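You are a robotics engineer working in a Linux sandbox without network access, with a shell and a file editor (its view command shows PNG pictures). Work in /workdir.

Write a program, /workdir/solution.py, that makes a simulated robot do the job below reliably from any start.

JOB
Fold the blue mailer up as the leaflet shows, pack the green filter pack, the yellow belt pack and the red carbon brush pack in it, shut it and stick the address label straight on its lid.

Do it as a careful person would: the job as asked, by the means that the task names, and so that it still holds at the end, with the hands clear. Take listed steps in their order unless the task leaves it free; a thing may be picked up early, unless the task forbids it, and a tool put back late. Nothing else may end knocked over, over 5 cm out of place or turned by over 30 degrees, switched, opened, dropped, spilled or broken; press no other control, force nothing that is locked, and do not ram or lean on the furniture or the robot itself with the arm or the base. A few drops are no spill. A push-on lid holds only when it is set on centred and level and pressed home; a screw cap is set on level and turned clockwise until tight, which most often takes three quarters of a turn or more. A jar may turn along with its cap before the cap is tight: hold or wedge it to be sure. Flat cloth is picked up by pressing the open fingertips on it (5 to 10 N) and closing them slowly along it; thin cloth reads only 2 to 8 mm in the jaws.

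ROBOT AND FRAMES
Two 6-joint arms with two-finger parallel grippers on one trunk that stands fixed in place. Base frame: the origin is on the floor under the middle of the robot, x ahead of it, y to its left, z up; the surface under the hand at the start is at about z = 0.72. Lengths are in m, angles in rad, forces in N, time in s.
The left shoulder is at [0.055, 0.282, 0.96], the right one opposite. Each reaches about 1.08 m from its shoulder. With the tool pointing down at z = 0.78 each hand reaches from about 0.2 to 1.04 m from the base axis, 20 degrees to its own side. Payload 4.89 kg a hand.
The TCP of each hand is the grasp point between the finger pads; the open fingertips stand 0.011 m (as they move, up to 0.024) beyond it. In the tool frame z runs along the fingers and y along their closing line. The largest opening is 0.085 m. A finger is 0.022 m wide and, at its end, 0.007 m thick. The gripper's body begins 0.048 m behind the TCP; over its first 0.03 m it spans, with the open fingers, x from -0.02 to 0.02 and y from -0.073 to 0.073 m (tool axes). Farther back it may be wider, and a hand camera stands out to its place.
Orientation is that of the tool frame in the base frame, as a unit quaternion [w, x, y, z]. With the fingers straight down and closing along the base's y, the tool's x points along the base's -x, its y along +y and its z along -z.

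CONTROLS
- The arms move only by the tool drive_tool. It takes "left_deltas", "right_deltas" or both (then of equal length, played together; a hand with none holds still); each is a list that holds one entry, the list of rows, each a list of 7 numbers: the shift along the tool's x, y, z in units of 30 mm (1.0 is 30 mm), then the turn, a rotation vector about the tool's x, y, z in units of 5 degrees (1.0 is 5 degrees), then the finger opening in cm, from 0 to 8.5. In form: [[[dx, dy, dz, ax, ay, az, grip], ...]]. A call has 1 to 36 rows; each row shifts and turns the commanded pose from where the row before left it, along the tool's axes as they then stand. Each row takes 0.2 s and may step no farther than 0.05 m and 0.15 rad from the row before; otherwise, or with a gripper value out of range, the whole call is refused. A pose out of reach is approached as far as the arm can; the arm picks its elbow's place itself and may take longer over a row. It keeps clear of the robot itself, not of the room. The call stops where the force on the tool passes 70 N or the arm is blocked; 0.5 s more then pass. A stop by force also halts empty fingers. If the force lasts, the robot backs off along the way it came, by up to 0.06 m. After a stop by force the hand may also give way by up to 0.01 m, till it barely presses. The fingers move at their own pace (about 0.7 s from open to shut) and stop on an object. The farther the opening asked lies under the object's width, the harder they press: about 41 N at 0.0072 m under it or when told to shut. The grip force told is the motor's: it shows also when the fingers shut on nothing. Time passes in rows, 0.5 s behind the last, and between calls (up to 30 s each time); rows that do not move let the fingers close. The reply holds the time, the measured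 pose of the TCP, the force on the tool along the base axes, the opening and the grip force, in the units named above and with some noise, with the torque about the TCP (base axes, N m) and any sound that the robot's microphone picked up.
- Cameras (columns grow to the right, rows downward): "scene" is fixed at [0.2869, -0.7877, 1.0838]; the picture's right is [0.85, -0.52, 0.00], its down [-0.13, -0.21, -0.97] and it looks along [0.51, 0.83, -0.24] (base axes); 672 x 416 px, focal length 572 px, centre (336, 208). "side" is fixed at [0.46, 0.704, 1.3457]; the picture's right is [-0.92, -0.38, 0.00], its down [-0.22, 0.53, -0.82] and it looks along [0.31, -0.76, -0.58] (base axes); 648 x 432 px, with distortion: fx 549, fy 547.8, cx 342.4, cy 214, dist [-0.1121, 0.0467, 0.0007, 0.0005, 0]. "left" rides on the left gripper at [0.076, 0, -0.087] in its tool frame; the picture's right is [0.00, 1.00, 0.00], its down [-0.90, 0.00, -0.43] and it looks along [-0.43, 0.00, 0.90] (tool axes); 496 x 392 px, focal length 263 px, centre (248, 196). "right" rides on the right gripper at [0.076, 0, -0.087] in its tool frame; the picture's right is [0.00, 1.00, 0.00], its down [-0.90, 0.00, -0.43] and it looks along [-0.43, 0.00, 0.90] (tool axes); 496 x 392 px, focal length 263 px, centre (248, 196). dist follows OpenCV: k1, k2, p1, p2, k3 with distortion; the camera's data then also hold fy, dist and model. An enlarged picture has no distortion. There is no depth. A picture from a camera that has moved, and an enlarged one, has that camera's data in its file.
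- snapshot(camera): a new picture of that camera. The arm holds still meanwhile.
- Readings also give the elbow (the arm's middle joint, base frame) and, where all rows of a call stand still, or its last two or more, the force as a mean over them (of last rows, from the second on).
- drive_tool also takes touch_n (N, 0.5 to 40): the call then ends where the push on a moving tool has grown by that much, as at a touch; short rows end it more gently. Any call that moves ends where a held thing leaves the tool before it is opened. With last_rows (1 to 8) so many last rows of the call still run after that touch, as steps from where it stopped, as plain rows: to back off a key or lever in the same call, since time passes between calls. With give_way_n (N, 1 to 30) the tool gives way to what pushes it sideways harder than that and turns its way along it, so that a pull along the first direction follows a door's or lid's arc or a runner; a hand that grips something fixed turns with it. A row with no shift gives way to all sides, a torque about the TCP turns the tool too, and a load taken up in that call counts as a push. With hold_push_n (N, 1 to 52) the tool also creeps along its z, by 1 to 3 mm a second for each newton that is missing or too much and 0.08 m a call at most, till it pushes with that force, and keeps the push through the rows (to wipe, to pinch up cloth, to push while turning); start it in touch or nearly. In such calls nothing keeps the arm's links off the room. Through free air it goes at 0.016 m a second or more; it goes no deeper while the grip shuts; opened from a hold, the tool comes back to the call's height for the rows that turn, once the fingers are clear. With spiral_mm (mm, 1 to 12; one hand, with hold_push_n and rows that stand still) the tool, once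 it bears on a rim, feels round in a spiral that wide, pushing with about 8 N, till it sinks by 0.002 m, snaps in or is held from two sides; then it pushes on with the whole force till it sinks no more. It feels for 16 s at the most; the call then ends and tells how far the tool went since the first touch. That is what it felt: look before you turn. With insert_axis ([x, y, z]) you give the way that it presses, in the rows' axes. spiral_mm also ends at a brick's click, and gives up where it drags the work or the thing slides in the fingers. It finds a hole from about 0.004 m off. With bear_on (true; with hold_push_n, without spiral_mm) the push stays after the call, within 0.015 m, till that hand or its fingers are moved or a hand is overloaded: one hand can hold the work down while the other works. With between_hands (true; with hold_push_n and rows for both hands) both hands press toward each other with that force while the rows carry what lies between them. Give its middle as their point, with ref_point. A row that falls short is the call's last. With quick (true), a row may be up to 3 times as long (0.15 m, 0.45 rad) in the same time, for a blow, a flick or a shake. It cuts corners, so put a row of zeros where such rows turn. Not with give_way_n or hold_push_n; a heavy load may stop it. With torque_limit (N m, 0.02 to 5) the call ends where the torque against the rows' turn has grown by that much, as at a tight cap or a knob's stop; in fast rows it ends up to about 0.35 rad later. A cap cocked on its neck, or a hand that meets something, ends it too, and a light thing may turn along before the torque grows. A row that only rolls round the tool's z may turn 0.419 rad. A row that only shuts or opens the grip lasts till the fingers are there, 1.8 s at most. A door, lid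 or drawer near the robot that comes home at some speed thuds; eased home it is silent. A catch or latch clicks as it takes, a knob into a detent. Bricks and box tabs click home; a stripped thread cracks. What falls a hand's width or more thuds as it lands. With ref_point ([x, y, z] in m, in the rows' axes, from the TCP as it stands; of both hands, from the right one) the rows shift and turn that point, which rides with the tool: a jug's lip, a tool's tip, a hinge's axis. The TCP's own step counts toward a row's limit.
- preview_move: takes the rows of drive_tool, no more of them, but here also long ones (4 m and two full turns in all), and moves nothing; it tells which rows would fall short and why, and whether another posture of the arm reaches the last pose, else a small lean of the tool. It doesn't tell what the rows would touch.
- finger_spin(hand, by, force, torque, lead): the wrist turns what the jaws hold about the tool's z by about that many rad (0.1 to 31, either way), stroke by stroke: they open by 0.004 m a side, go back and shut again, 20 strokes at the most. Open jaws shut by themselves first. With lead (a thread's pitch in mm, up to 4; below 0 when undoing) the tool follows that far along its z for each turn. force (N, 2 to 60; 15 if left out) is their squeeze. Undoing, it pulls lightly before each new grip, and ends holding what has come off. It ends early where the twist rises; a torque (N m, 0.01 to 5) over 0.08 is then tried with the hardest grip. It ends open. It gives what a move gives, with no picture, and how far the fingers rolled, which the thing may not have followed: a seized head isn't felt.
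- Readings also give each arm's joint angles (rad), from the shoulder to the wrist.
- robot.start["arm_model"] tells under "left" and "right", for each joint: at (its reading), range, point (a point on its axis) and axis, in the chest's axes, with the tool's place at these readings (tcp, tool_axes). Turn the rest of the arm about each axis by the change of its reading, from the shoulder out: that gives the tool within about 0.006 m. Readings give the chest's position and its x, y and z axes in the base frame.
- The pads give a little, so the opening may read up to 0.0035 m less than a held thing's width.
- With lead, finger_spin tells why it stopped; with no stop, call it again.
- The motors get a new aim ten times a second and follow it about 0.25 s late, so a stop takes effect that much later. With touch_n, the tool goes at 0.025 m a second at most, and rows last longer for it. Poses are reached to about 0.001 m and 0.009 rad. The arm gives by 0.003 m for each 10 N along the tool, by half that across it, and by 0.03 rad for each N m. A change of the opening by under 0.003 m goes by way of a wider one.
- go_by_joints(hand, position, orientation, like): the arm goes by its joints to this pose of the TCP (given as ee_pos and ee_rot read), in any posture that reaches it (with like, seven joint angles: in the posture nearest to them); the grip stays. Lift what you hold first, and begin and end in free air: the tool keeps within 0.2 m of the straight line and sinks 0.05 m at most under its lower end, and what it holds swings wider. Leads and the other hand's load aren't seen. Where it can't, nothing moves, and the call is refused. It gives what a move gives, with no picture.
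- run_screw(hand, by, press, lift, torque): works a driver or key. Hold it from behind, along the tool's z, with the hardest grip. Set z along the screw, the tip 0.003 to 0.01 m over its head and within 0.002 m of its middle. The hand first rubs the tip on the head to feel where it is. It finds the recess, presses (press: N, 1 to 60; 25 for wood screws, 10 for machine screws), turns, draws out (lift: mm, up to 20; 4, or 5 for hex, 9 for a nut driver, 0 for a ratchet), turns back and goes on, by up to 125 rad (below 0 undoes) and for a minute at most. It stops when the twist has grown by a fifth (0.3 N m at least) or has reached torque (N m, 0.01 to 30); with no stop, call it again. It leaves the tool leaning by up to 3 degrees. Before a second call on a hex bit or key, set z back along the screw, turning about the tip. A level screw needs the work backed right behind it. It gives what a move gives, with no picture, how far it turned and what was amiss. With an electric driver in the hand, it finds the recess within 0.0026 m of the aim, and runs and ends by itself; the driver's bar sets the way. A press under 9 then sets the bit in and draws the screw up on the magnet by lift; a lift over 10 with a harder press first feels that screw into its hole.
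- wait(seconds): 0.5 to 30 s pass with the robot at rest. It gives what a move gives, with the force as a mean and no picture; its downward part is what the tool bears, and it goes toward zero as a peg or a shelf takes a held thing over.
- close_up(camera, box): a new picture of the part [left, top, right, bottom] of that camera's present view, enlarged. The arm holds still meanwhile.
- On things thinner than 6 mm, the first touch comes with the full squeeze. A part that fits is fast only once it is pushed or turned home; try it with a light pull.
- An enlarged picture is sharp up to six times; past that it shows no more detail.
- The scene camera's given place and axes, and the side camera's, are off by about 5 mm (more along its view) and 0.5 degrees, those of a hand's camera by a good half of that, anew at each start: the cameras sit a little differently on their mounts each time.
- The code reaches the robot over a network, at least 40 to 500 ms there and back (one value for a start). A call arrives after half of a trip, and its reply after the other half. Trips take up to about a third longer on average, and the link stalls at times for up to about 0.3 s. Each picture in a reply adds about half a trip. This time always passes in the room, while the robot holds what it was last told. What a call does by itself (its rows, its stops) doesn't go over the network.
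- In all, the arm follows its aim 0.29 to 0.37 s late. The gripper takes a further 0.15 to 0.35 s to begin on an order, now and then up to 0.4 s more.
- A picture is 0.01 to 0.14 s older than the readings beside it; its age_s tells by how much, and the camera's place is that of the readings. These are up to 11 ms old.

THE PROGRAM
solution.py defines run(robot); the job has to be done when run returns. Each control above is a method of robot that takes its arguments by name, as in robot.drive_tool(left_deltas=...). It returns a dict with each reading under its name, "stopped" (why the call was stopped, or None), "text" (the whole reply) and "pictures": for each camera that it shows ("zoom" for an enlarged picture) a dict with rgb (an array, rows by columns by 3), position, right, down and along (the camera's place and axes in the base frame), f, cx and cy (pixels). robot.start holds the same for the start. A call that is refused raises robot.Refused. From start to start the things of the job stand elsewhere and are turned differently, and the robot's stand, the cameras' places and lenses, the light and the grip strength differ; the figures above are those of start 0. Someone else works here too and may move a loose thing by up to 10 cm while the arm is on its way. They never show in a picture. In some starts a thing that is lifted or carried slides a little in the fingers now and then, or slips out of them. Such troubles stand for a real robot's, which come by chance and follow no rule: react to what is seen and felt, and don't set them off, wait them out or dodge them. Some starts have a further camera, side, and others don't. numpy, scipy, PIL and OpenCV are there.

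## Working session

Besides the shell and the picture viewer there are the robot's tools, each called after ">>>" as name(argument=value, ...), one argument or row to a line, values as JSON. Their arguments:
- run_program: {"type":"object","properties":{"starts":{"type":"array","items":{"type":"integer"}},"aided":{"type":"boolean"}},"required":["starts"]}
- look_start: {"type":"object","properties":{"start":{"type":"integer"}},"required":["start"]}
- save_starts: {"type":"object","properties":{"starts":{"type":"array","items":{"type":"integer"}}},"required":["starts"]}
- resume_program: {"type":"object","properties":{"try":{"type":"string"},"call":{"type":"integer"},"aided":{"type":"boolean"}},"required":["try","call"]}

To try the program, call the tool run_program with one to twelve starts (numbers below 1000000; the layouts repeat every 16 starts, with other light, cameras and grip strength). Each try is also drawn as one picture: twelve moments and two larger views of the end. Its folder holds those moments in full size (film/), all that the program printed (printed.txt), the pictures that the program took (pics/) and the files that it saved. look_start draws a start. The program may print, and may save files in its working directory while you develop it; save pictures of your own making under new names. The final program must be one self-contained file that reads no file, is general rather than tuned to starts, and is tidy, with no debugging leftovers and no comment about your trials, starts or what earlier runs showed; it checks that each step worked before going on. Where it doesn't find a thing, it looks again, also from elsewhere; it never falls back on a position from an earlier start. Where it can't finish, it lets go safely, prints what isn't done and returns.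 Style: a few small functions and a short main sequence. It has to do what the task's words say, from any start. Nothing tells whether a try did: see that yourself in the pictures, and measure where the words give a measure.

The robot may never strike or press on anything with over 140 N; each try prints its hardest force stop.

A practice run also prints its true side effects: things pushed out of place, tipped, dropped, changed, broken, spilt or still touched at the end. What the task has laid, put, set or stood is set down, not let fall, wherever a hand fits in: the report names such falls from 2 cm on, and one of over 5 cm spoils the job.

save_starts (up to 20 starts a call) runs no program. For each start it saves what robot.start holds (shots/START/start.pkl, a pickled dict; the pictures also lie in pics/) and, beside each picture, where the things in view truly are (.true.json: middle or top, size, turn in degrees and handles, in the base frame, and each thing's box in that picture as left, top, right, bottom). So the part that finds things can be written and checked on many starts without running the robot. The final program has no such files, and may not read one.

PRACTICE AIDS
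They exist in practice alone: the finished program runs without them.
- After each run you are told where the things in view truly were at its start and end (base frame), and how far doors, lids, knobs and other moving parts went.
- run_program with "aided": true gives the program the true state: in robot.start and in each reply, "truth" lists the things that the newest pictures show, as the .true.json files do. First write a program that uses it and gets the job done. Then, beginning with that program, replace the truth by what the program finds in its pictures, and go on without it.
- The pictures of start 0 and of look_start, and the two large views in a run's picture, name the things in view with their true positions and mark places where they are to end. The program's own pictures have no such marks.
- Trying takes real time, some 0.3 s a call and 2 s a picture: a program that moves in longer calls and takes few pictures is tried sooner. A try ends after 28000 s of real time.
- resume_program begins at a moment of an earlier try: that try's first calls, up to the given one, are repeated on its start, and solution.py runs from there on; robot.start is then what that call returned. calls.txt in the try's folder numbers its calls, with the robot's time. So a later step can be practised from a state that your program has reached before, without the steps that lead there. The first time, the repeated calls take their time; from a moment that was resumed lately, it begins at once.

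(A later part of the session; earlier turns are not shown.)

```bash
cd /workdir && cat src/d_survey.py src/e_slide.py src/h_shut.py src/i_label.py
```

```text
# ---------------------------------------------------------------- looking round

def lookout(side, which=0):
    """Places over the table from which a hand's camera sees the mailer and its own side."""
    tip, axes = [((-40, 185, 255), (0, 12, 0)), ((20, 170, 250), (0, 8, -90)), ((70, 260, 270), (-25, 0, 0)),
                 ((-70, 330, 300), (-10, -10, 0))][which]
    return Pose(vec(*tip) * (1, side, 1), lean(axes[0], side * axes[1], side * axes[2]), 85)


def look_round(cell, which, frame, sides=SIDES):
    return cell.look_from({side: lookout(side, which) for side in sides}, frame)


def on_table(cell):
    def allowed(frame):
        u, v, _ = cell.table.local(frame[:3])
        return -10 < u < 520 and abs(v) < 540
    return allowed


def near(place, distance):
    return lambda frame: np.hypot(*place.local(frame[:3])[:2]) < distance


def locate_blank(cell, views):
    ahead = Frame((cell.aim[LEFT].tip[0] + cell.aim[RIGHT].tip[0]) / 2, 0, TABLE_HEIGHT, 0)
    for which in (0, 2, 3, None):
        cell.box = find_blank(views)
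        if cell.box:
            return
        if which is not None:
            views = look_round(cell, which, ahead)
    raise Trouble("the mailer was not found")


def calibrate(cell, views, height_spread):
    """Fit the flat blank's place together with the way the hand cameras sit on their mounts."""
    x, match = refine(views, "blue", placed(mailer_faces({})), cell.box, (10, 10, height_spread, 5), calibrate=True)
    if match < 0.7:
        raise Trouble("the mailer does not lie as it was first seen")
    cell.box = Frame(*x)


def survey(cell):
    """Find the blank, the table's edge and the loose things."""
    locate_blank(cell, cell.views(*SIDES, pictures=cell.robot.start["pictures"]))
    first = look_round(cell, 0, cell.box._replace(yaw=np.clip(cell.box.yaw, -15, 15)))
    square = cell.box._replace(yaw=find_table_edge(first, cell.box).yaw)
    views = first + look_round(cell, 1, square) + look_round(cell, 2, square)
    calibrate(cell, views, 1)
    cell.table = find_table_edge(first, cell.box)
    for _ in range(2):
        cell.label = cell.label or find_label(views, cell.box.z + FEEDER_HEIGHT, on_table(cell))
        cell.packs = {colour: cell.packs.get(colour) or find_pack(views, colour, cell.box.z, on_table(cell)) for colour in PACKS}
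        if cell.label and all(cell.packs.values()):
            return
        views = look_round(cell, 3, square)
    raise Trouble("the label or a pack was not found")


def fit_mailer(views, box, angles, changed):
    """The mailer's frame, its creases, and the match. The changed creases are tried at all angles."""
    names = list(angles)

    def shape(x):
        return placed(mailer_faces(dict(zip(names, x[4:]))))(x[:4])

    x = vec(*box, *angles.values())
    for _ in range(2):
        for name in changed:
            k, expected = 4 + names.index(name), angles[name]
            trials = [np.r_[x[:k], angle, x[k + 1:]] for angle in (expected, *range(-20, expected, 10))]
            x = max(trials, key=lambda trial: cover(views, "blue", shape(trial)) - 0.3 * min(abs(trial[k] - expected), 40))
        _, x = climb(views, "blue", shape, x, (2, 2, 0, 1, *[name == "back" for name in names]))
    x, match = refine(views, "blue", shape, x, (10, 10, 0.1, 5, *[5] * len(names)))
    return Frame(*x[:4]), dict(zip(names, np.minimum(x[4:], 92))), match


def measure(cell, expected=(), sides=SIDES):
    """Bring the hands up and see how the mailer lies and how far its creases are folded."""
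    for _ in range(3):
        before, views = cell.box, look_round(cell, 0, cell.box, sides) + look_round(cell, 1, cell.box, sides)
        cell.move_both({side: [lookout(side)] for side in sides})
        fit = partial(fit_mailer, views, angles={**cell.angles, **dict(expected)}, changed=expected)
        box, _, match = first = fit(before)
        box, angles, match = max([first] + [fit(box.shifted(u, 0)) for u in (-8, 8) if match < 0.87], key=lambda found: found[2])
        cell.box = box if match > 0.3 else before
        if match > 0.6 and near(before, 30)(box):
            cell.angles = angles
            return
    raise Trouble("the mailer does not look as it should")


# ---------------------------------------------------------------- sliding the blank to the table's edge

EDGE_U = -87  # where the table's edge is to lie, so that a finger gets under the front wall
BLANK = [(-117, 221, 145), (-56, 56, 234), (221, 279, 83)]  # rectangles: u from, u to, half width
ELBOWROOM = [(-130, 130, 285)]
STRETCHES = [(LEFT, (210, 262, 190)), (LEFT, (90, 105, 505)), (RIGHT, (90, -105, 505)),
             (LEFT, (110, 390, 200)), (RIGHT, (110, -390, 200))]  # the wrists' farthest places while folding


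def clearance(frame, rectangles, points):
    u, v, _ = frame.local(points).T
    return min(np.max([u0 - u, u - u1, abs(v) - half], 0).min(initial=999) for u0, u1, half in rectangles)


def between(start, end, share):
    return Frame(*(start + share * vec(end.x - start.x, end.y - start.y, 0, wrap(end.yaw - start.yaw))))


def glide(start, end, step):
    """Frames on the way from one to the other; the blank's sides move by about a step between them."""
    length = np.hypot(end.x - start.x, end.y - start.y) + 2.4 * abs(wrap(end.yaw - start.yaw))
    return [between(start, end, share) for share in span(0, 1, step / max(length, step))[1:]]


def choose_workplace(cell):
    """The place on the table's edge that is clearest of the feeder and the packs, and easy to reach."""
    feeder = cell.label.world([(u, v, 0) for u in span(-35, 107, 15) for v in span(-60, 60, 15)])
    packs = np.vstack([np.zeros((0, 3))] + [pack.world(flat_face(*PACKS[colour][:2]))
                                           for colour, pack in cell.packs.items() if pack])

    def cost(place):
        way = glide(cell.box, place, 20)
        stretch = max(overreach(side, place.world(wrist)) for side, wrist in STRETCHES)
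        lacks = (15 - min(clearance(frame, BLANK, feeder) for frame in way), 10 - clearance(place, ELBOWROOM, feeder),
                 10 - min(clearance(frame, BLANK, packs) for frame in way), 25 - clearance(place, BLANK, packs), stretch)
        return np.maximum(lacks, 0) @ (10, 10, 1, 1, 2) + 0.2 * stretch + abs(place.yaw - cell.table.yaw)

    return min((cell.table.shifted(-EDGE_U, v, 0, turn) for v in span(-180, 180, 10) for turn in (-5, 0, 5)), key=cost)


def drag(cell, goal):
    """Press a fingertip of each hand on the blank and carry it along."""
    tips = {side: Pose(vec(0, side * 135, CARD), lean(-8, side * 8)) for side in SIDES}
    views = cell.look_from({side: tip.by(0, 0, 50) for side, tip in tips.items()})
    if refine(views, "blue", placed(mailer_faces({})), cell.box, (3, 3, 0.5, 1))[1] < 0.35:
        raise Trouble("the blank has been moved")
    cell.move_both({side: [tip.by(0, 0, 4).slow(15)] for side, tip in tips.items()})
    cell.move_both({side: [tip.by(0, 0, 4)] for side, tip in tips.items()}, rest=5, hold_push_n=10)
    cell.settle(*SIDES)
    table = np.mean([cell.aim[side].tip[2] for side in SIDES]) - CARD - 1.5
    held = {side: cell.where(side) for side in SIDES}
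    way = glide(cell.box, goal, 7)
    cell.move_both({side: [frame.world_pose(pose) for frame in way] for side, pose in held.items()},
                   BASE, rest=1, hold_push_n=10)
    cell.settle(*SIDES)
    cell.box = goal._replace(z=table)
    cell.move_both({side: [cell.where(side).by(0, 0, 40)] for side in SIDES})


def lies_at(cell, place, most_u, most_v, most_turn):
    u, v, _ = place.local(cell.box[:3])
    return abs(u) < most_u and abs(v) < most_v and abs(wrap(cell.box.yaw - place.yaw)) < most_turn


def slide_to_edge(cell):
    goal = choose_workplace(cell)
    for excess in (0, 0.6, 0.6, 0.6, 0.3, 0.3):  # the card lags behind the fingers
        drag(cell, between(cell.box, goal, 1 + excess))
        measure(cell)
        if lies_at(cell, goal, 6, 15, 3):
            calibrate(cell, look_round(cell, 0, cell.box) + look_round(cell, 1, cell.box), 0.1)
            cell.workplace = goal
            return
    raise Trouble("the blank did not slide to the table's edge")


# ---------------------------------------------------------------- shutting the lid

def brace(cell, side):
    """Hold the mailer down by the top of a side wall, clear of the lid and of the other hand."""
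    top = Pose(vec(-4, side * 103.3, 64), lean(0, side * 26, -side * 90), 62)
    cell.move(side, top.by(0, side * 70, 60), top.by(0, side * 8, 15), *[top.by(0, 0, 6)] * 2, top.by(0, 0, -16).slow(3), rest=1)


def release_brace(cell, side):
    cell.move(side, cell.where(side).by(0, side * 30, 80), lookout(side))


def behind_wing(side, angle, sag):
    along, push = vec(-sin(angle), side * cos(angle), 0), vec(-cos(angle), -side * sin(angle), 0)
    axes = lean(ramp(angle, [-15, 30, 150], [10, -10, -28]), side * ramp(angle, [90, 150], [50, 30]))
    hinge = vec(ramp(angle, [-20, 0, 30, 70, 130], [66, 58, 48, 55, 69]) + sag, side * 87.5, 0)
    pose = pushing(hinge + 42 * along, push, along, axes)
    return pose.by(0, 0, 117 - pose.tip[2])


def fold_wing(cell, side):
    other_folded = cell.angles.get(HAND[-side] + " wing", 0) > 45
    (brace if other_folded else grip_wall)(cell, -side)
    sag = 2 * max(89 - cell.angles["back"], 0)
    inward, outward = ([behind_wing(side, angle, sag) for angle in sweep] for sweep in (span(-22, 150, 9), span(150, 65, 14)))
    cell.move(side, inward[0].by(-60, side * 90, 30), inward[0].by(0, side * 50, 15), *inward, rest=8)
    cell.move(side, *outward, outward[-1].by(-40, side * 50, 40))
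    (release_brace if other_folded else release_wall)(cell, -side)


def lid_edge(rise):
    """The middle of the crease between lid and tuck when the lid stands this far above level."""
    return vec(WALL_U - 104 * cos(rise), 0, 65.3 + 104 * sin(rise))


def lid_rise(cell):
    return 180 - cell.angles["back"] - cell.angles.get("lid", 0)


def on_tuck(rise, slant=76):
    """Pinching the tuck, which slants forward from the vertical, with the lid at this rise."""
    return Pose(lid_edge(rise) + (3, -50, 0) + 28 * vec(-sin(slant), 0, cos(slant)), lean(-slant, 0, 90))


def fold_tuck(cell):
    """Turn the tuck forward, and tip the lid back to fold it far over."""
    rise = lid_rise(cell)
    slant = np.clip(cell.angles.get("tuck", 0) + 90 - rise, -10, 76)
    grip, free = on_tuck(rise, slant), on_tuck(90).open(30)
    turning = [on_tuck(ramp(t, [0, 0.5, 1], [rise, 112, 150]), ramp(t, [0, 0.7], [slant, 76])) for t in span(0, 1, 0.035)]
    brace(cell, LEFT)
    cell.move(RIGHT, grip.back(60).by(-70, -140, 0).open(60), grip.back(60).open(60),
              *map(grip.open, (60, 40, 25, 15, 8, 0, 0)), rest=2)
    check_pinch(cell, RIGHT, "tuck")
    cell.move(RIGHT, *turning, rest=7)
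    check_pinch(cell, RIGHT, "tuck")
    cell.move(RIGHT, *map(on_tuck, span(150, 85, 5)), *map(free.open, (0, 10, 20, 30, 30)),
              free.back(50).slow(15), free.back(50).by(-10, -60, 60))
    release_brace(cell, LEFT)


def on_lid(rise):
    return lid_edge(rise) + 33 * vec(cos(rise), 0, -sin(rise)) + CARD / 2 * vec(sin(rise), 0, cos(rise)) + (0, 15, 0)


def astride_lid(rise, tuck):
    """One fingertip on the lid and one on the tuck."""
    droop = tuck - rise
    low = lid_edge(rise) - 36 * vec(cos(droop), 0, sin(droop)) + CARD / 2 * vec(-sin(droop), 0, cos(droop)) + (0, 15, 0)
    line = on_lid(rise) - low
    return Pose(low + line / 2, lean(-np.degrees(np.arctan2(line[2], line[0])), 0, 90), np.linalg.norm(line))


def lowering_lid(rise):
    turn, gap = ramp(rise, [17, 26], [10, 34]), ramp(rise, [17, 26], [48, 40])
    return Pose(on_lid(rise) - gap / 2 * vec(cos(turn), 0, sin(turn)), lean(-turn, 0, 90), gap)


def tuck_lid_in(cell):
    """Bring the lid down with the tuck curled in behind the front wall."""
    draw = [Pose(lid_edge(rise) + (-30, 15, -12), lean(ramp(rise, [58, 75, 98], [15, 10, 0]), 0, 90), 85)
            for rise in span(max(lid_rise(cell), 55) + 6, 58, 5)]
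    curl = [astride_lid(ramp(t, [0, 0.4, 0.8, 1], [60, 45, 35, 26]), ramp(t, [0, 0.8, 1], [50, 118, 116]))
            for t in span(0.28, 1, 0.045)]
    free = lowering_lid(8).by(0, 0, 25)
    brace(cell, LEFT)
    cell.move(RIGHT, draw[0].by(0, -150, 70), draw[0].by(0, 0, 65), *draw, draw[-1].by(3, 0, -3).open(60), rest=4)
    cell.move(RIGHT, curl[0].slow(6), *curl, rest=1)
    if cell.gap(RIGHT) > curl[-1].gap + 6:
        raise Trouble("the tuck does not curl in")
    cell.move(RIGHT, *map(lowering_lid, span(26, 8, 1.5)), rest=2)
    cell.move(RIGHT, free.slow(5), *[free.open(85)] * 4, free.by(0, -80, 75).open(85))
    release_brace(cell, LEFT)


def press_lid(cell):
    """Press the lid home, lift the finger and feel whether it has stayed down."""
    top = Pose(vec(-32, 0, RIM), lean(0, 0, 90))
    cell.move(RIGHT, top.by(0, -30, 80), top.by(0, 0, 45), top.by(0, 0, 28).slow(10), rest=1)
    cell.move(RIGHT, top.by(0, 0, -7).slow(3), rest=6, touch_n=22)
    cell.move(RIGHT, top.by(0, 0, 25).slow(5), rest=3)
    cell.move(RIGHT, top.by(0, 0, -1).slow(3), touch_n=1.5)
    height = cell.box.local(cell.hand(RIGHT).tip)[2]
    cell.move(RIGHT, top.by(0, 0, 30).slow(8), top.by(0, -60, 100))
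    if height > RIM + 3:
        raise Trouble("the lid does not stay shut")


# ---------------------------------------------------------------- the label

LABEL_V = -18  # the leaflet shows it this far from the middle of the lid


def on_corner(depth=10, gap=0):
    """In the label's frame: the fingers on its free right corner, which they bend up by 40 degrees."""
    return Pose(vec(-11.7 - depth * cos(40), -36, 0.5 + depth * sin(40)), lean(-50, 0, 90), gap)


def locate_label(cell):
    """Look for the label from above its last known place, and then from all round."""
    for which in (None, 2, 0, 3):
        if which is None:
            views = cell.look_from({RIGHT: Pose(vec(-60, 0, 110), lean(-30), 85)}, cell.label._replace(yaw=0))
        else:
            views = look_round(cell, which, cell.box)
        seen = find_label(views, cell.box.z + FEEDER_HEIGHT, near(cell.label, 150))
        if seen:
            cell.label = seen
            return seen
    raise Trouble("the label was not found")


def peel_label(cell):
    """Pinch the label's corner and roll it off its backing."""
    for _ in range(4):
        label = locate_label(cell)
        cell.move(RIGHT, on_corner(60, 36).by(0, 0, 40), on_corner(45, 36), frame=label, rest=2)
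        cell.settle(RIGHT)
        if find_label(cell.views(RIGHT), label.z, near(label, 8)):
            break
        cell.move(RIGHT, on_corner(60, 36).by(0, 0, 60), frame=label)
    rolled = [on_corner().turned(vec(0, -22.5, 0), rot_u(-angle)) for angle in span(0, 30, 5)]
    cell.move(RIGHT, on_corner(10, 36).slow(10), *[on_corner(10, gap) for gap in (36, 30, 24, 18, 12, 6, 0)], frame=label, rest=3)
    cell.move(RIGHT, *rolled, *[rolled[-1].by(0, 0, z) for z in (3, 6, 10, 16, 25, 45, 70)], on_corner().by(0, 0, 100),
              frame=label, rest=2)
    if find_label(cell.views(RIGHT), label.z, near(label, 20)):
        raise Trouble("the label is still on its feeder")


def label_place(cell):
    return cell.box.shifted(0, LABEL_V, RIM - 0.5)


def hover_label(cell):
    """Hold the label over the lid, and see that it is in the fingers and where the mailer now lies."""
    place = label_place(cell)
    cell.move(RIGHT, on_corner().by(0, 0, 100), on_corner().by(0, 0, 60), frame=place, rest=2)
    cell.settle(RIGHT)
    view, = cell.look_from({LEFT: Pose(vec(25, 60, 130), lean(0, 10, -90), 85)}, place)
    hanging = place.world([(along - 12, v, 60 - along) for along in (4, 11, 18) for v in (-10, 10, 30)])
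    if sample(view.mask("dull white")[0], view.project(hanging)).mean() < 0.5:
        raise Trouble("the label is not in the fingers")
    x, match = refine([view], "blue", placed(mailer_faces(cell.angles)), cell.box, (10, 10, 0.1, 5))
    if match > 0.57:
        cell.box = Frame(*x)
    else:
        cell.move(RIGHT, on_corner().by(0, -200, 150), frame=place)
        measure(cell, sides=[LEFT])


def lay_label(cell):
    """Lower the label onto the lid; the left hand pins it there while the right one lets go."""
    hover_label(cell)
    place, corner, middle = label_place(cell), on_corner(), Pose(vec(5, 5, 0), lean(0, 25, -90))
    cell.move(LEFT, middle.by(0, 90, 100), frame=place)
    cell.move(RIGHT, corner.by(0, 0, 50), corner.by(0, 0, 1).slow(4), frame=place, rest=2)
    cell.move(LEFT, middle.by(0, 60, 80), middle.by(0, 0, 15), middle.by(0, 0, 6), middle.by(0, 0, -2).slow(3), frame=place, rest=3)
    free = corner.by(0, 0, 1).open(12)
    cell.move(RIGHT, *map(free.open, (3, 6, 9, 12, 12, 12, 12, 12)), free.back(25).slow(3), free.by(-40, -40, 120), frame=place)
    cell.move(LEFT, middle.by(0, 0, 15), middle.by(0, 60, 80), frame=place)


def label_on_lid(cell):
    for which in (0, 1):
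        for label in white_sheets(look_round(cell, which, cell.box), cell.box.z + RIM - 1, partial(in_box, cell)):
            return label._replace(yaw=cell.box.yaw + wrap(label.yaw - cell.box.yaw, 180))
    raise Trouble("the label is not on the lid")


def press_label(cell):
    """Press the label down all over, and see that it lies straight."""
    label = label_on_lid(cell)
    for v in (33.7, 11.2, -11.2, -33.7):
        spots = [Pose(vec(u, v, 0), lean()) for u in (23.3, 0, -23.3)]
        cell.move(LEFT, *[spot.by(0, 0, z).slow(step) for spot in spots for z, step in ((9, 45), (-5, 4), (-5, 4), (9, 45))],
                  frame=label)
    rise(cell, LEFT, 60)
    if abs(label_on_lid(cell).yaw - cell.box.yaw) > 4:
        raise Trouble("the label is not straight")
```

```bash
cd /workdir && cat src/f_fold.py; cat exp.py; cat build.sh; cat sm.sh
```

```text
# ---------------------------------------------------------------- folding the tray

FINGER_END = np.array([(x, side * y, -h) for x in (-11, 11) for side in SIDES for y, h in ((6.5, 0), (12, 7))])


def pushing(point, push, along, axes):
    """The shut fingers with their foremost corner behind this point of a panel's middle plane."""
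    corners = FINGER_END @ axes.T
    touch = np.average(corners, 0, np.exp(corners @ push))
    return Pose(point - push * ((corners @ push).max() + CARD / 2) - along * (touch @ along), axes)


def hold_down(cell, side, u, v, axes, gap, hover=25):
    """Pin the card to the table with two open fingertips, at about 25 N."""
    touch = Pose(vec(u, v, CARD + 11 * abs(axes[2, 0]) + (gap / 2 + 6) * abs(axes[2, 1])), axes, gap)
    cell.move(side, touch.by(0, 0, hover), touch.by(0, 0, 6), touch.by(0, 0, -12).slow(3), rest=1)


def rise(cell, side, height):
    cell.move(side, cell.where(side).by(0, 0, height))


def overfold(cell, side, pose):
    """Press a wall down until the fingertips are really at the pose, and let the crease set."""
    extra = 4
    for _ in range(4):
        cell.move(side, pose.by(0, 0, -extra).slow(3), rest=2)
        short = cell.box.local(cell.hand(side).tip)[2] - pose.tip[2]
        if short < 0.8:
            break
        extra += min(1.3 * short, 6)
    cell.move(side, pose.by(0, 0, -extra), rest=7)


def check_pinch(cell, side, panel):
    if not 0.8 < cell.gap(side) < 2 * CARD:
        raise Trouble(f"the {panel} is not in the fingers")


def wall_grip(side):
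    return Pose(vec(-WALL_U, side * 50, 33), lean(0, side * 15, -side * 90))


def grip_wall(cell, side):
    """Hold the mailer by its front wall."""
    grip = wall_grip(side)
    cell.move(side, grip.by(0, side * 15, 60).open(45), *map(grip.open, (45, 20, 20, 10, 0, 0)), rest=3)
    check_pinch(cell, side, "front wall")


def release_wall(cell, side):
    grip = wall_grip(side).open(35)
    cell.move(side, *[grip] * 4, grip.by(0, side * 18, 70))


def nearer_hand(cell):
    return LEFT if cell.box.y > 0 else RIGHT


def carry(cell, goal):
    """Slide the mailer over the table by its front wall."""
    side, goal = nearer_hand(cell), goal._replace(z=cell.box.z)
    grip_wall(cell, side)
    cell.move(side, *[frame.world_pose(wall_grip(side)) for frame in glide(cell.box, goal, 10)], frame=BASE, rest=1)
    cell.box = goal
    release_wall(cell, side)
    measure(cell)


def tilt(cell, side, about_v, start, end, step):
    """Roll the mailer, held by its front wall, about a line on the table."""
    poses = [wall_grip(side).turned(vec(0, about_v, 0), rot_u(-side * angle)) for angle in span(start, end, step)]
    cell.move(side, *poses, rest=2 * (end > 0))


def under_front(side, angle):
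    axes = lean(ramp(angle, [45, 100], [-45, 0]), side * 8)
    push, along = vec(sin(angle), 0, cos(angle)), vec(-cos(angle), 0, sin(angle))
    hinge = vec(-WALL_U, side * 50, CARD / 2) - push * CARD / 2 + 11 * axes[:, 0]
    if angle < 45:
        return Pose(hinge + 63 * along + 18 * axes[:, 2], axes)
    return Pose(hinge + 45 / sin(max(angle, 90)) * along, axes)


def fold_front(cell):
    """Lift the overhanging front wall from below and fold it far over, so that it springs back upright."""
    side = nearer_hand(cell)
    under = partial(under_front, side)
    before, above = Pose(under(-5).tip - (35, 0, 0), lean(-25, side * 8)), Pose(vec(-9, side * 50, 47), lean(0, side * 8), 0, 6)
    hold_down(cell, -side, 64, -side * 25, lean(0, -side * 35, side * 90), 65)
    cell.move(side, before.by(0, 0, 120), before, *map(under, span(-5, 130, 7)), above, rest=1)
    overfold(cell, side, above.by(3, 0, -11.5))
    cell.move(side, above, *map(under, span(130, 95, 10)), under(95).by(-25, 0, 0).slow(8), under(95).by(-25, 0, 50))
    rise(cell, -side, 130)


def under_lid(angle, radius=181, v=60):
    axes = lean(ramp(angle, [16, 35, 70], [-13, -8, 10]), ramp(angle, [25, 55, 100, 130], [60, 50, 50, 45]))
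    push, along = vec(-sin(angle), 0, cos(angle)), vec(cos(angle), 0, sin(angle))
    pose = pushing(vec(WALL_U, v, CARD / 2) + radius * along, push, along, axes)
    return pose.by(*-push * ramp(angle, [0, 90], [16, 0]))


def raise_lid(cell):
    """Tilt the blank to get a finger under the tuck, and swing the lid up on the back wall."""
    under, out = under_lid(19, v=55), under_lid(35, v=150)
    cell.move(LEFT, Pose(vec(100, 150, 130), under.axes), under.by(0, 80, 80))
    grip_wall(cell, RIGHT)
    tilt(cell, RIGHT, -165, 0, 19.5, 3)
    cell.move(LEFT, under.by(0, 55, 0), under.slow(12), rest=1)
    tilt(cell, RIGHT, -165, 19.5, 0, 3)
    release_wall(cell, RIGHT)
    hold_down(cell, RIGHT, -8, -20, lean(-13), 80, hover=85)
    cell.move(LEFT, *[under_lid(angle, v=55) for angle in span(19, 94, 6)], rest=4)
    cell.move(LEFT, *[under_lid(angle, v=55) for angle in span(94, 35, 12)], out, out.by(-80, 50, 80))
    rise(cell, RIGHT, 100)


def fold_back(cell):
    """Fold the back wall far over; the finger moves down from the tuck onto the wall itself."""
    hold_down(cell, RIGHT, 0, -215, lean(0, 0, 90), 65)
    behind = [under_lid(angle) for angle in span(cell.angles["back"] - 11, 70, 8)]
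    over = [*map(under_lid, span(70, 132, 6)), *[under_lid(133, r, ramp(r, [76, 165], [30, 60])) for r in span(181, 76, 18)]]
    cell.move(LEFT, behind[0].by(-50, 130, 70), behind[0].by(0, 80, 0), *behind, *over, rest=1)
    overfold(cell, LEFT, under_lid(152, 60, 30))
    cell.move(LEFT, *over[::-1], over[0].by(0, 70, 20), over[0].by(-100, 140, 20))
    rise(cell, RIGHT, 110)


def behind_ear(wall, side, angle, sag=0):
    """The wall is +1 for the back and -1 for the front; it may sag outward by some degrees."""
    along, push = vec(-wall * sin(angle), side * cos(angle), 0), vec(-wall * cos(angle), -side * sin(angle), 0)
    if wall > 0:
        stages = [-15, 5, 25, 45, 105, 125, 145, 162]
        axes = lean(ramp(angle, stages, [1, -5, -13, -20, -20, -25, -30, -33]),
                    side * ramp(angle, stages, [56, 51, 50, 45, 45, 35, 26, 24]))
        radius, height = ramp(angle, [-35, -15, 25], [43, 38, 39]), 19
    else:
        axes, radius, height = lean(ramp(angle, [0, 90], [-10, 0]), side * 8), 32, 36
    pose = pushing(vec(wall * WALL_U, side * 95.7, 0) + radius * along, push, along, axes)
    return pose.by(wall * sag * ramp(angle, [-20, 30], [0.9, 0]), 0, height - pose.tip[2])


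def fold_ears(cell, side):
    def sweep(wall, start, end, step):
        sag = max(88 - cell.angles["back" if wall > 0 else "front"], 0)
        return [behind_ear(wall, side, angle, sag) for angle in span(start, end, step)]

    grip_wall(cell, -side)
    if cell.angles[HAND[side] + " back ear"] < 75:
        inward, outward = sweep(1, -38, 170, 9), sweep(1, 170, 70, 14)
        cell.move(side, inward[0].by(-20, side * 48, 45), inward[0].by(0, side * 34, 3), *inward, rest=8)
        cell.move(side, *outward, outward[-1].by(-25, side * 40, 60))
    inward, outward = sweep(-1, -48, 170, 10), sweep(-1, 170, 75, 14)
    cell.move(side, inward[0].by(0, 0, 50), *inward, rest=8)
    cell.move(side, *outward, outward[-1].by(0, 0, 60))
    release_wall(cell, -side)


def push_lid(cell, side):
    """Push the lid forward from behind, so that the back wall stands upright."""
    def at(u, v=60, z=208, step=45):
        return Pose(vec(u, side * v, z), lean(-10, side * 10), 0, step)

    cell.move(side, at(0, 190, 245), at(140, 170, 245), at(140, z=245), at(140, z=200), at(51, step=12), rest=1)
    cell.move(side, at(88, step=12), at(88, z=250), at(0, 190, 250))


FROM_OUTSIDE = {"u": [-3, -3, -4, -5, -6, -8], "radius": [120, 118, 115, 112, 110, 110], "behind": [10, 10, 10, 10, 9, 8],
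                "forward": [-8] * 6, "outward": [47, 49, 48, 37, 24, 5], "roll": [0] * 6}
FROM_FRONT = {"u": [-39, -39, -37, -27, -17, -8], "radius": [110, 102, 96, 103, 110, 110], "behind": [10, 11, 12, 11, 10, 8],
              "forward": [-45, -45, -45, -36, -21, -8], "outward": [0, 18, 44, 40, 25, 5], "roll": [0, -12, -20, -20, -14, 0]}


def under_side(side, angle, way):
    """The ways keep the fingers off the flap's corner, which would catch on them."""
    u, radius, behind, forward, outward, roll = (ramp(angle, [12, 30, 50, 65, 80, 100], values) for values in way.values())
    return Pose(vec(u, side * (WALL_V + radius * cos(angle) + behind * sin(angle)),
                    CARD / 2 + radius * sin(angle) - behind * cos(angle)), lean(forward, side * outward, side * roll))


def over_side(side, angle):
    """The inner finger turns the inner wall down while the outer finger comes to lie outside."""
    axes, gap = lean(-8, side * ramp(angle, [110, 150], [5, 0])), ramp(angle, [110, 165], [0, 50])
    touch = vec(-6, side * (93 + 47 * cos(angle) + 2 * sin(angle)), 65.2 + 47 * sin(angle) - 2 * cos(angle))
    return Pose(touch + side * axes[:, 1] * (gap / 2 + 6.5), axes, gap)


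def beside_wall(side, angle, outward=45, gap=85):
    """The outer fingertip behind the outer wall, which stands at this angle."""
    axes = lean(-8, side * outward)
    touch = vec(-6, side * (WALL_V + 45 * cos(angle) + 3 * sin(angle)), CARD / 2 + 45 * sin(angle) - 3 * cos(angle))
    return Pose(touch - side * axes[:, 1] * gap / 2, axes, gap, 10)


def astride(side, gap, height=35):
    return Pose(vec(-6, side * (101.5 - gap / 2), height), lean(-8), gap)


def roll_side(cell, side):
    """Tilt the mailer to get a finger under the side flap, raise it and roll it over the ears."""
    by_feeder = side * cell.box.local(cell.label[:3])[1] > 0
    raising = [under_side(side, angle, FROM_FRONT if by_feeder else FROM_OUTSIDE) for angle in span(12, 100, 5)]
    under = raising[0]
    cell.move(side, under.by(-55, 0, 80) if by_feeder else under.back(90))
    tilt(cell, -side, -side * WALL_V, 0, 9.5, 2)
    cell.move(side, under.by(-45, 0, 0) if by_feeder else under.back(45), under.slow(10), rest=1)
    tilt(cell, -side, -side * WALL_V, 9.5, 0, 2)
    cell.move(side, *raising)
    check_pinch(cell, -side, "front wall")
    cell.move(side, *[over_side(side, angle) for angle in span(110, 180, 5)], rest=2)


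def regain_side(cell, side, outer, bend):
    """Bring a side flap upright that was partly or wholly rolled and has sprung open."""
    if bend < 80:
        rolling = [over_side(side, angle) for angle in span(90 + bend, 180, 5)]
        raising = [rolling[0].turned(vec(0, side * WALL_V, 0), rot_u(side * (angle - 90))).slow(10)
                   for angle in span(outer - 12, 90, 5)]
    else:
        rolling = [beside_wall(side, 90, 45 * share, 50 + 35 * share) for share in span(1, 0, 0.1)]
        raising = [beside_wall(side, angle) for angle in span(np.clip(outer - 15, 22, 32), 90, 6)]
    cell.move(side, raising[0].back(70).slow(45), *raising, *rolling, rest=1)


def pinch_side(cell, side):
    """Pinch the double wall flat. Rocking the hand outward lifts the tabs over the floor."""
    shut = astride(side, 11).open(0)
    for most in (6, 10, 10, 12, 12, 12):
        rocking = [shut.turned(shut.tip, rot_u(-side * most * share)) for share in (0.3, 0.6, 1, 1, 1, 0.6, 0.3, 0)]
        cell.move(side, *[shut] * 3, *rocking, rest=2)
        if cell.gap(side) < 11:
            break
    if not 2 * CARD < cell.gap(side) < 11:
        raise Trouble("the side wall does not fold flat")


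def stroke_side(cell, side, gap):
    """Press down until the fingers slide on the double wall and drag its inner half along."""
    grip = astride(side, 11).open(gap)
    cell.move(side, *[grip] * 5)
    for depth in (11, 15, 19):
        cell.move(side, grip.by(0, 0, -depth).slow(2), rest=1)
        if cell.clicks or cell.box.local(cell.hand(side).tip)[2] < grip.tip[2] - 5:
            break
    cell.move(side, *[astride(side, 13, 24)] * 4, astride(side, 13).slow(5))


def latch_side(cell, side):
    """Stroke the inner wall down, with one grip after another, until its tabs click into the floor."""
    closing = [astride(side, gap) for gap in (45, 40, 35, 30, 25, 21, 18, 15, 12) for _ in range(2)]
    cell.move(side, astride(side, 50).slow(7), *closing)
    for gap in (6, 4.5, 7, 3.5, 5.5, 3):
        pinch_side(cell, side)
        stroke_side(cell, side, gap)
        if cell.clicks:
            break
    cell.move(side, *[astride(side, gap) for gap in (20, 25, 25)], astride(side, 25, 80))


def seat_side(cell, side):
    above = Pose(vec(-6, side * 94.5, 80), lean(-8))
    cell.move(side, above, rest=3)
    cell.settle(side)
    cell.move(side, above.by(0, 0, -6), above.by(0, 0, -25).slow(3), rest=2)
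    cell.move(side, above, above.by(-10, side * 40, 55))


def lock_side(cell, side):
    """Fold a side wall over the ears and press its tabs home."""
    outer, top, inner = (cell.angles.get(HAND[side] + part, 0) for part in (" outer", " top", " inner"))
    if outer < 75:
        cell.clicks = 0
    grip_wall(cell, -side)
    if cell.angles["back"] < 87:
        push_lid(cell, side)
    if outer > 25 and top + inner > 20:
        regain_side(cell, side, outer, top + inner)
    else:
        roll_side(cell, side)
    latch_side(cell, side)
    seat_side(cell, side)
    release_wall(cell, -side)
    if not cell.clicks:
        raise Trouble("the side wall's tabs have not clicked home")


def seat_sides(cell):
    """With the back wall upright, both side walls sink in farther."""
    for side in SIDES:
        seat_side(cell, side)
        cell.move(side, lookout(side))
# belief errors stand for things moved while the arm is on its way
DONE=set()
def once(name,f):
    g=globals()[name]
    def h(cell,*a,**k):
        if name not in DONE: DONE.add(name); f(cell,*a); log('   NOTE INJECT',name)
        return g(cell,*a,**k)
    globals()[name]=h
    for i,(n,act,e) in enumerate(JOB):
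        if act is g: JOB[i]=(n,h,e)
def shift(u,v,t):
    def f(cell,*a): cell.box=cell.box.shifted(u,v,0,t)
    return f
def pack(cell,colour): cell.packs[colour]=cell.packs[colour].shifted(70,70)
def label(cell): cell.label=cell.label.shifted(-60,-70)
once('drag',shift(40,-80,0)); once('pick_pack',pack); once('peel_label',label); once('lay_label',shift(30,-70,10))
# build.sh [LAST [RESUME]] : dev solution.py; main.py is the tidy program. /workdir/extra.py is appended when there
cd /workdir; cat src/*.py > main.py; (cat main.py devfoot.py; echo "LAST=${1:-None}; RESUME=${2:-None}"; cat extra.py 2>/dev/null) > solution.py; python3 -m py_compile solution.py
# sm.sh run [from-step]: short summary of a batch; ALL=1 also shows plain measure lines
for R in /workdir/runs/$1_*; do echo == $(basename $R); sed -n "/STEP ${2:-0} /,\$p" $R/log.txt | grep -E "STEP|measure |FAILED|Trouble|Error|heard|stopped|NOTE|leant|reach" | grep -vE "(place_pack|press_lid).*as much as|^#[^;]*[0-9] stopped in row [0-9]+ \(\w+ hand\): the held thing left the tool;[^;]*$|heard: click, click$|gave up" | sed -E 's/^STEP ([0-9]+) .*/S\1/; s/   measure / /; s/ z 7[12][0-9.]+//; s/ +/ /g; s/hand out of reach, approached as far as the arm can/OOR/' | awk -v all=$ALL '/^S[0-9]/{s=$0; next} /^ 0\.[789][0-9] moved \[ ?-?[0-6]\.[0-9]? +-?[0-6]\.[0-9]? ?\]/&&!all&&!bad{next} /^#/{if($3==last)next; last=$3} /NOTE/{bad=1} /^ 0\./{bad=0} {print s, $0}' | cut -c1-${W:-190}; grep STEP $R/log.txt | tail -1; done
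```

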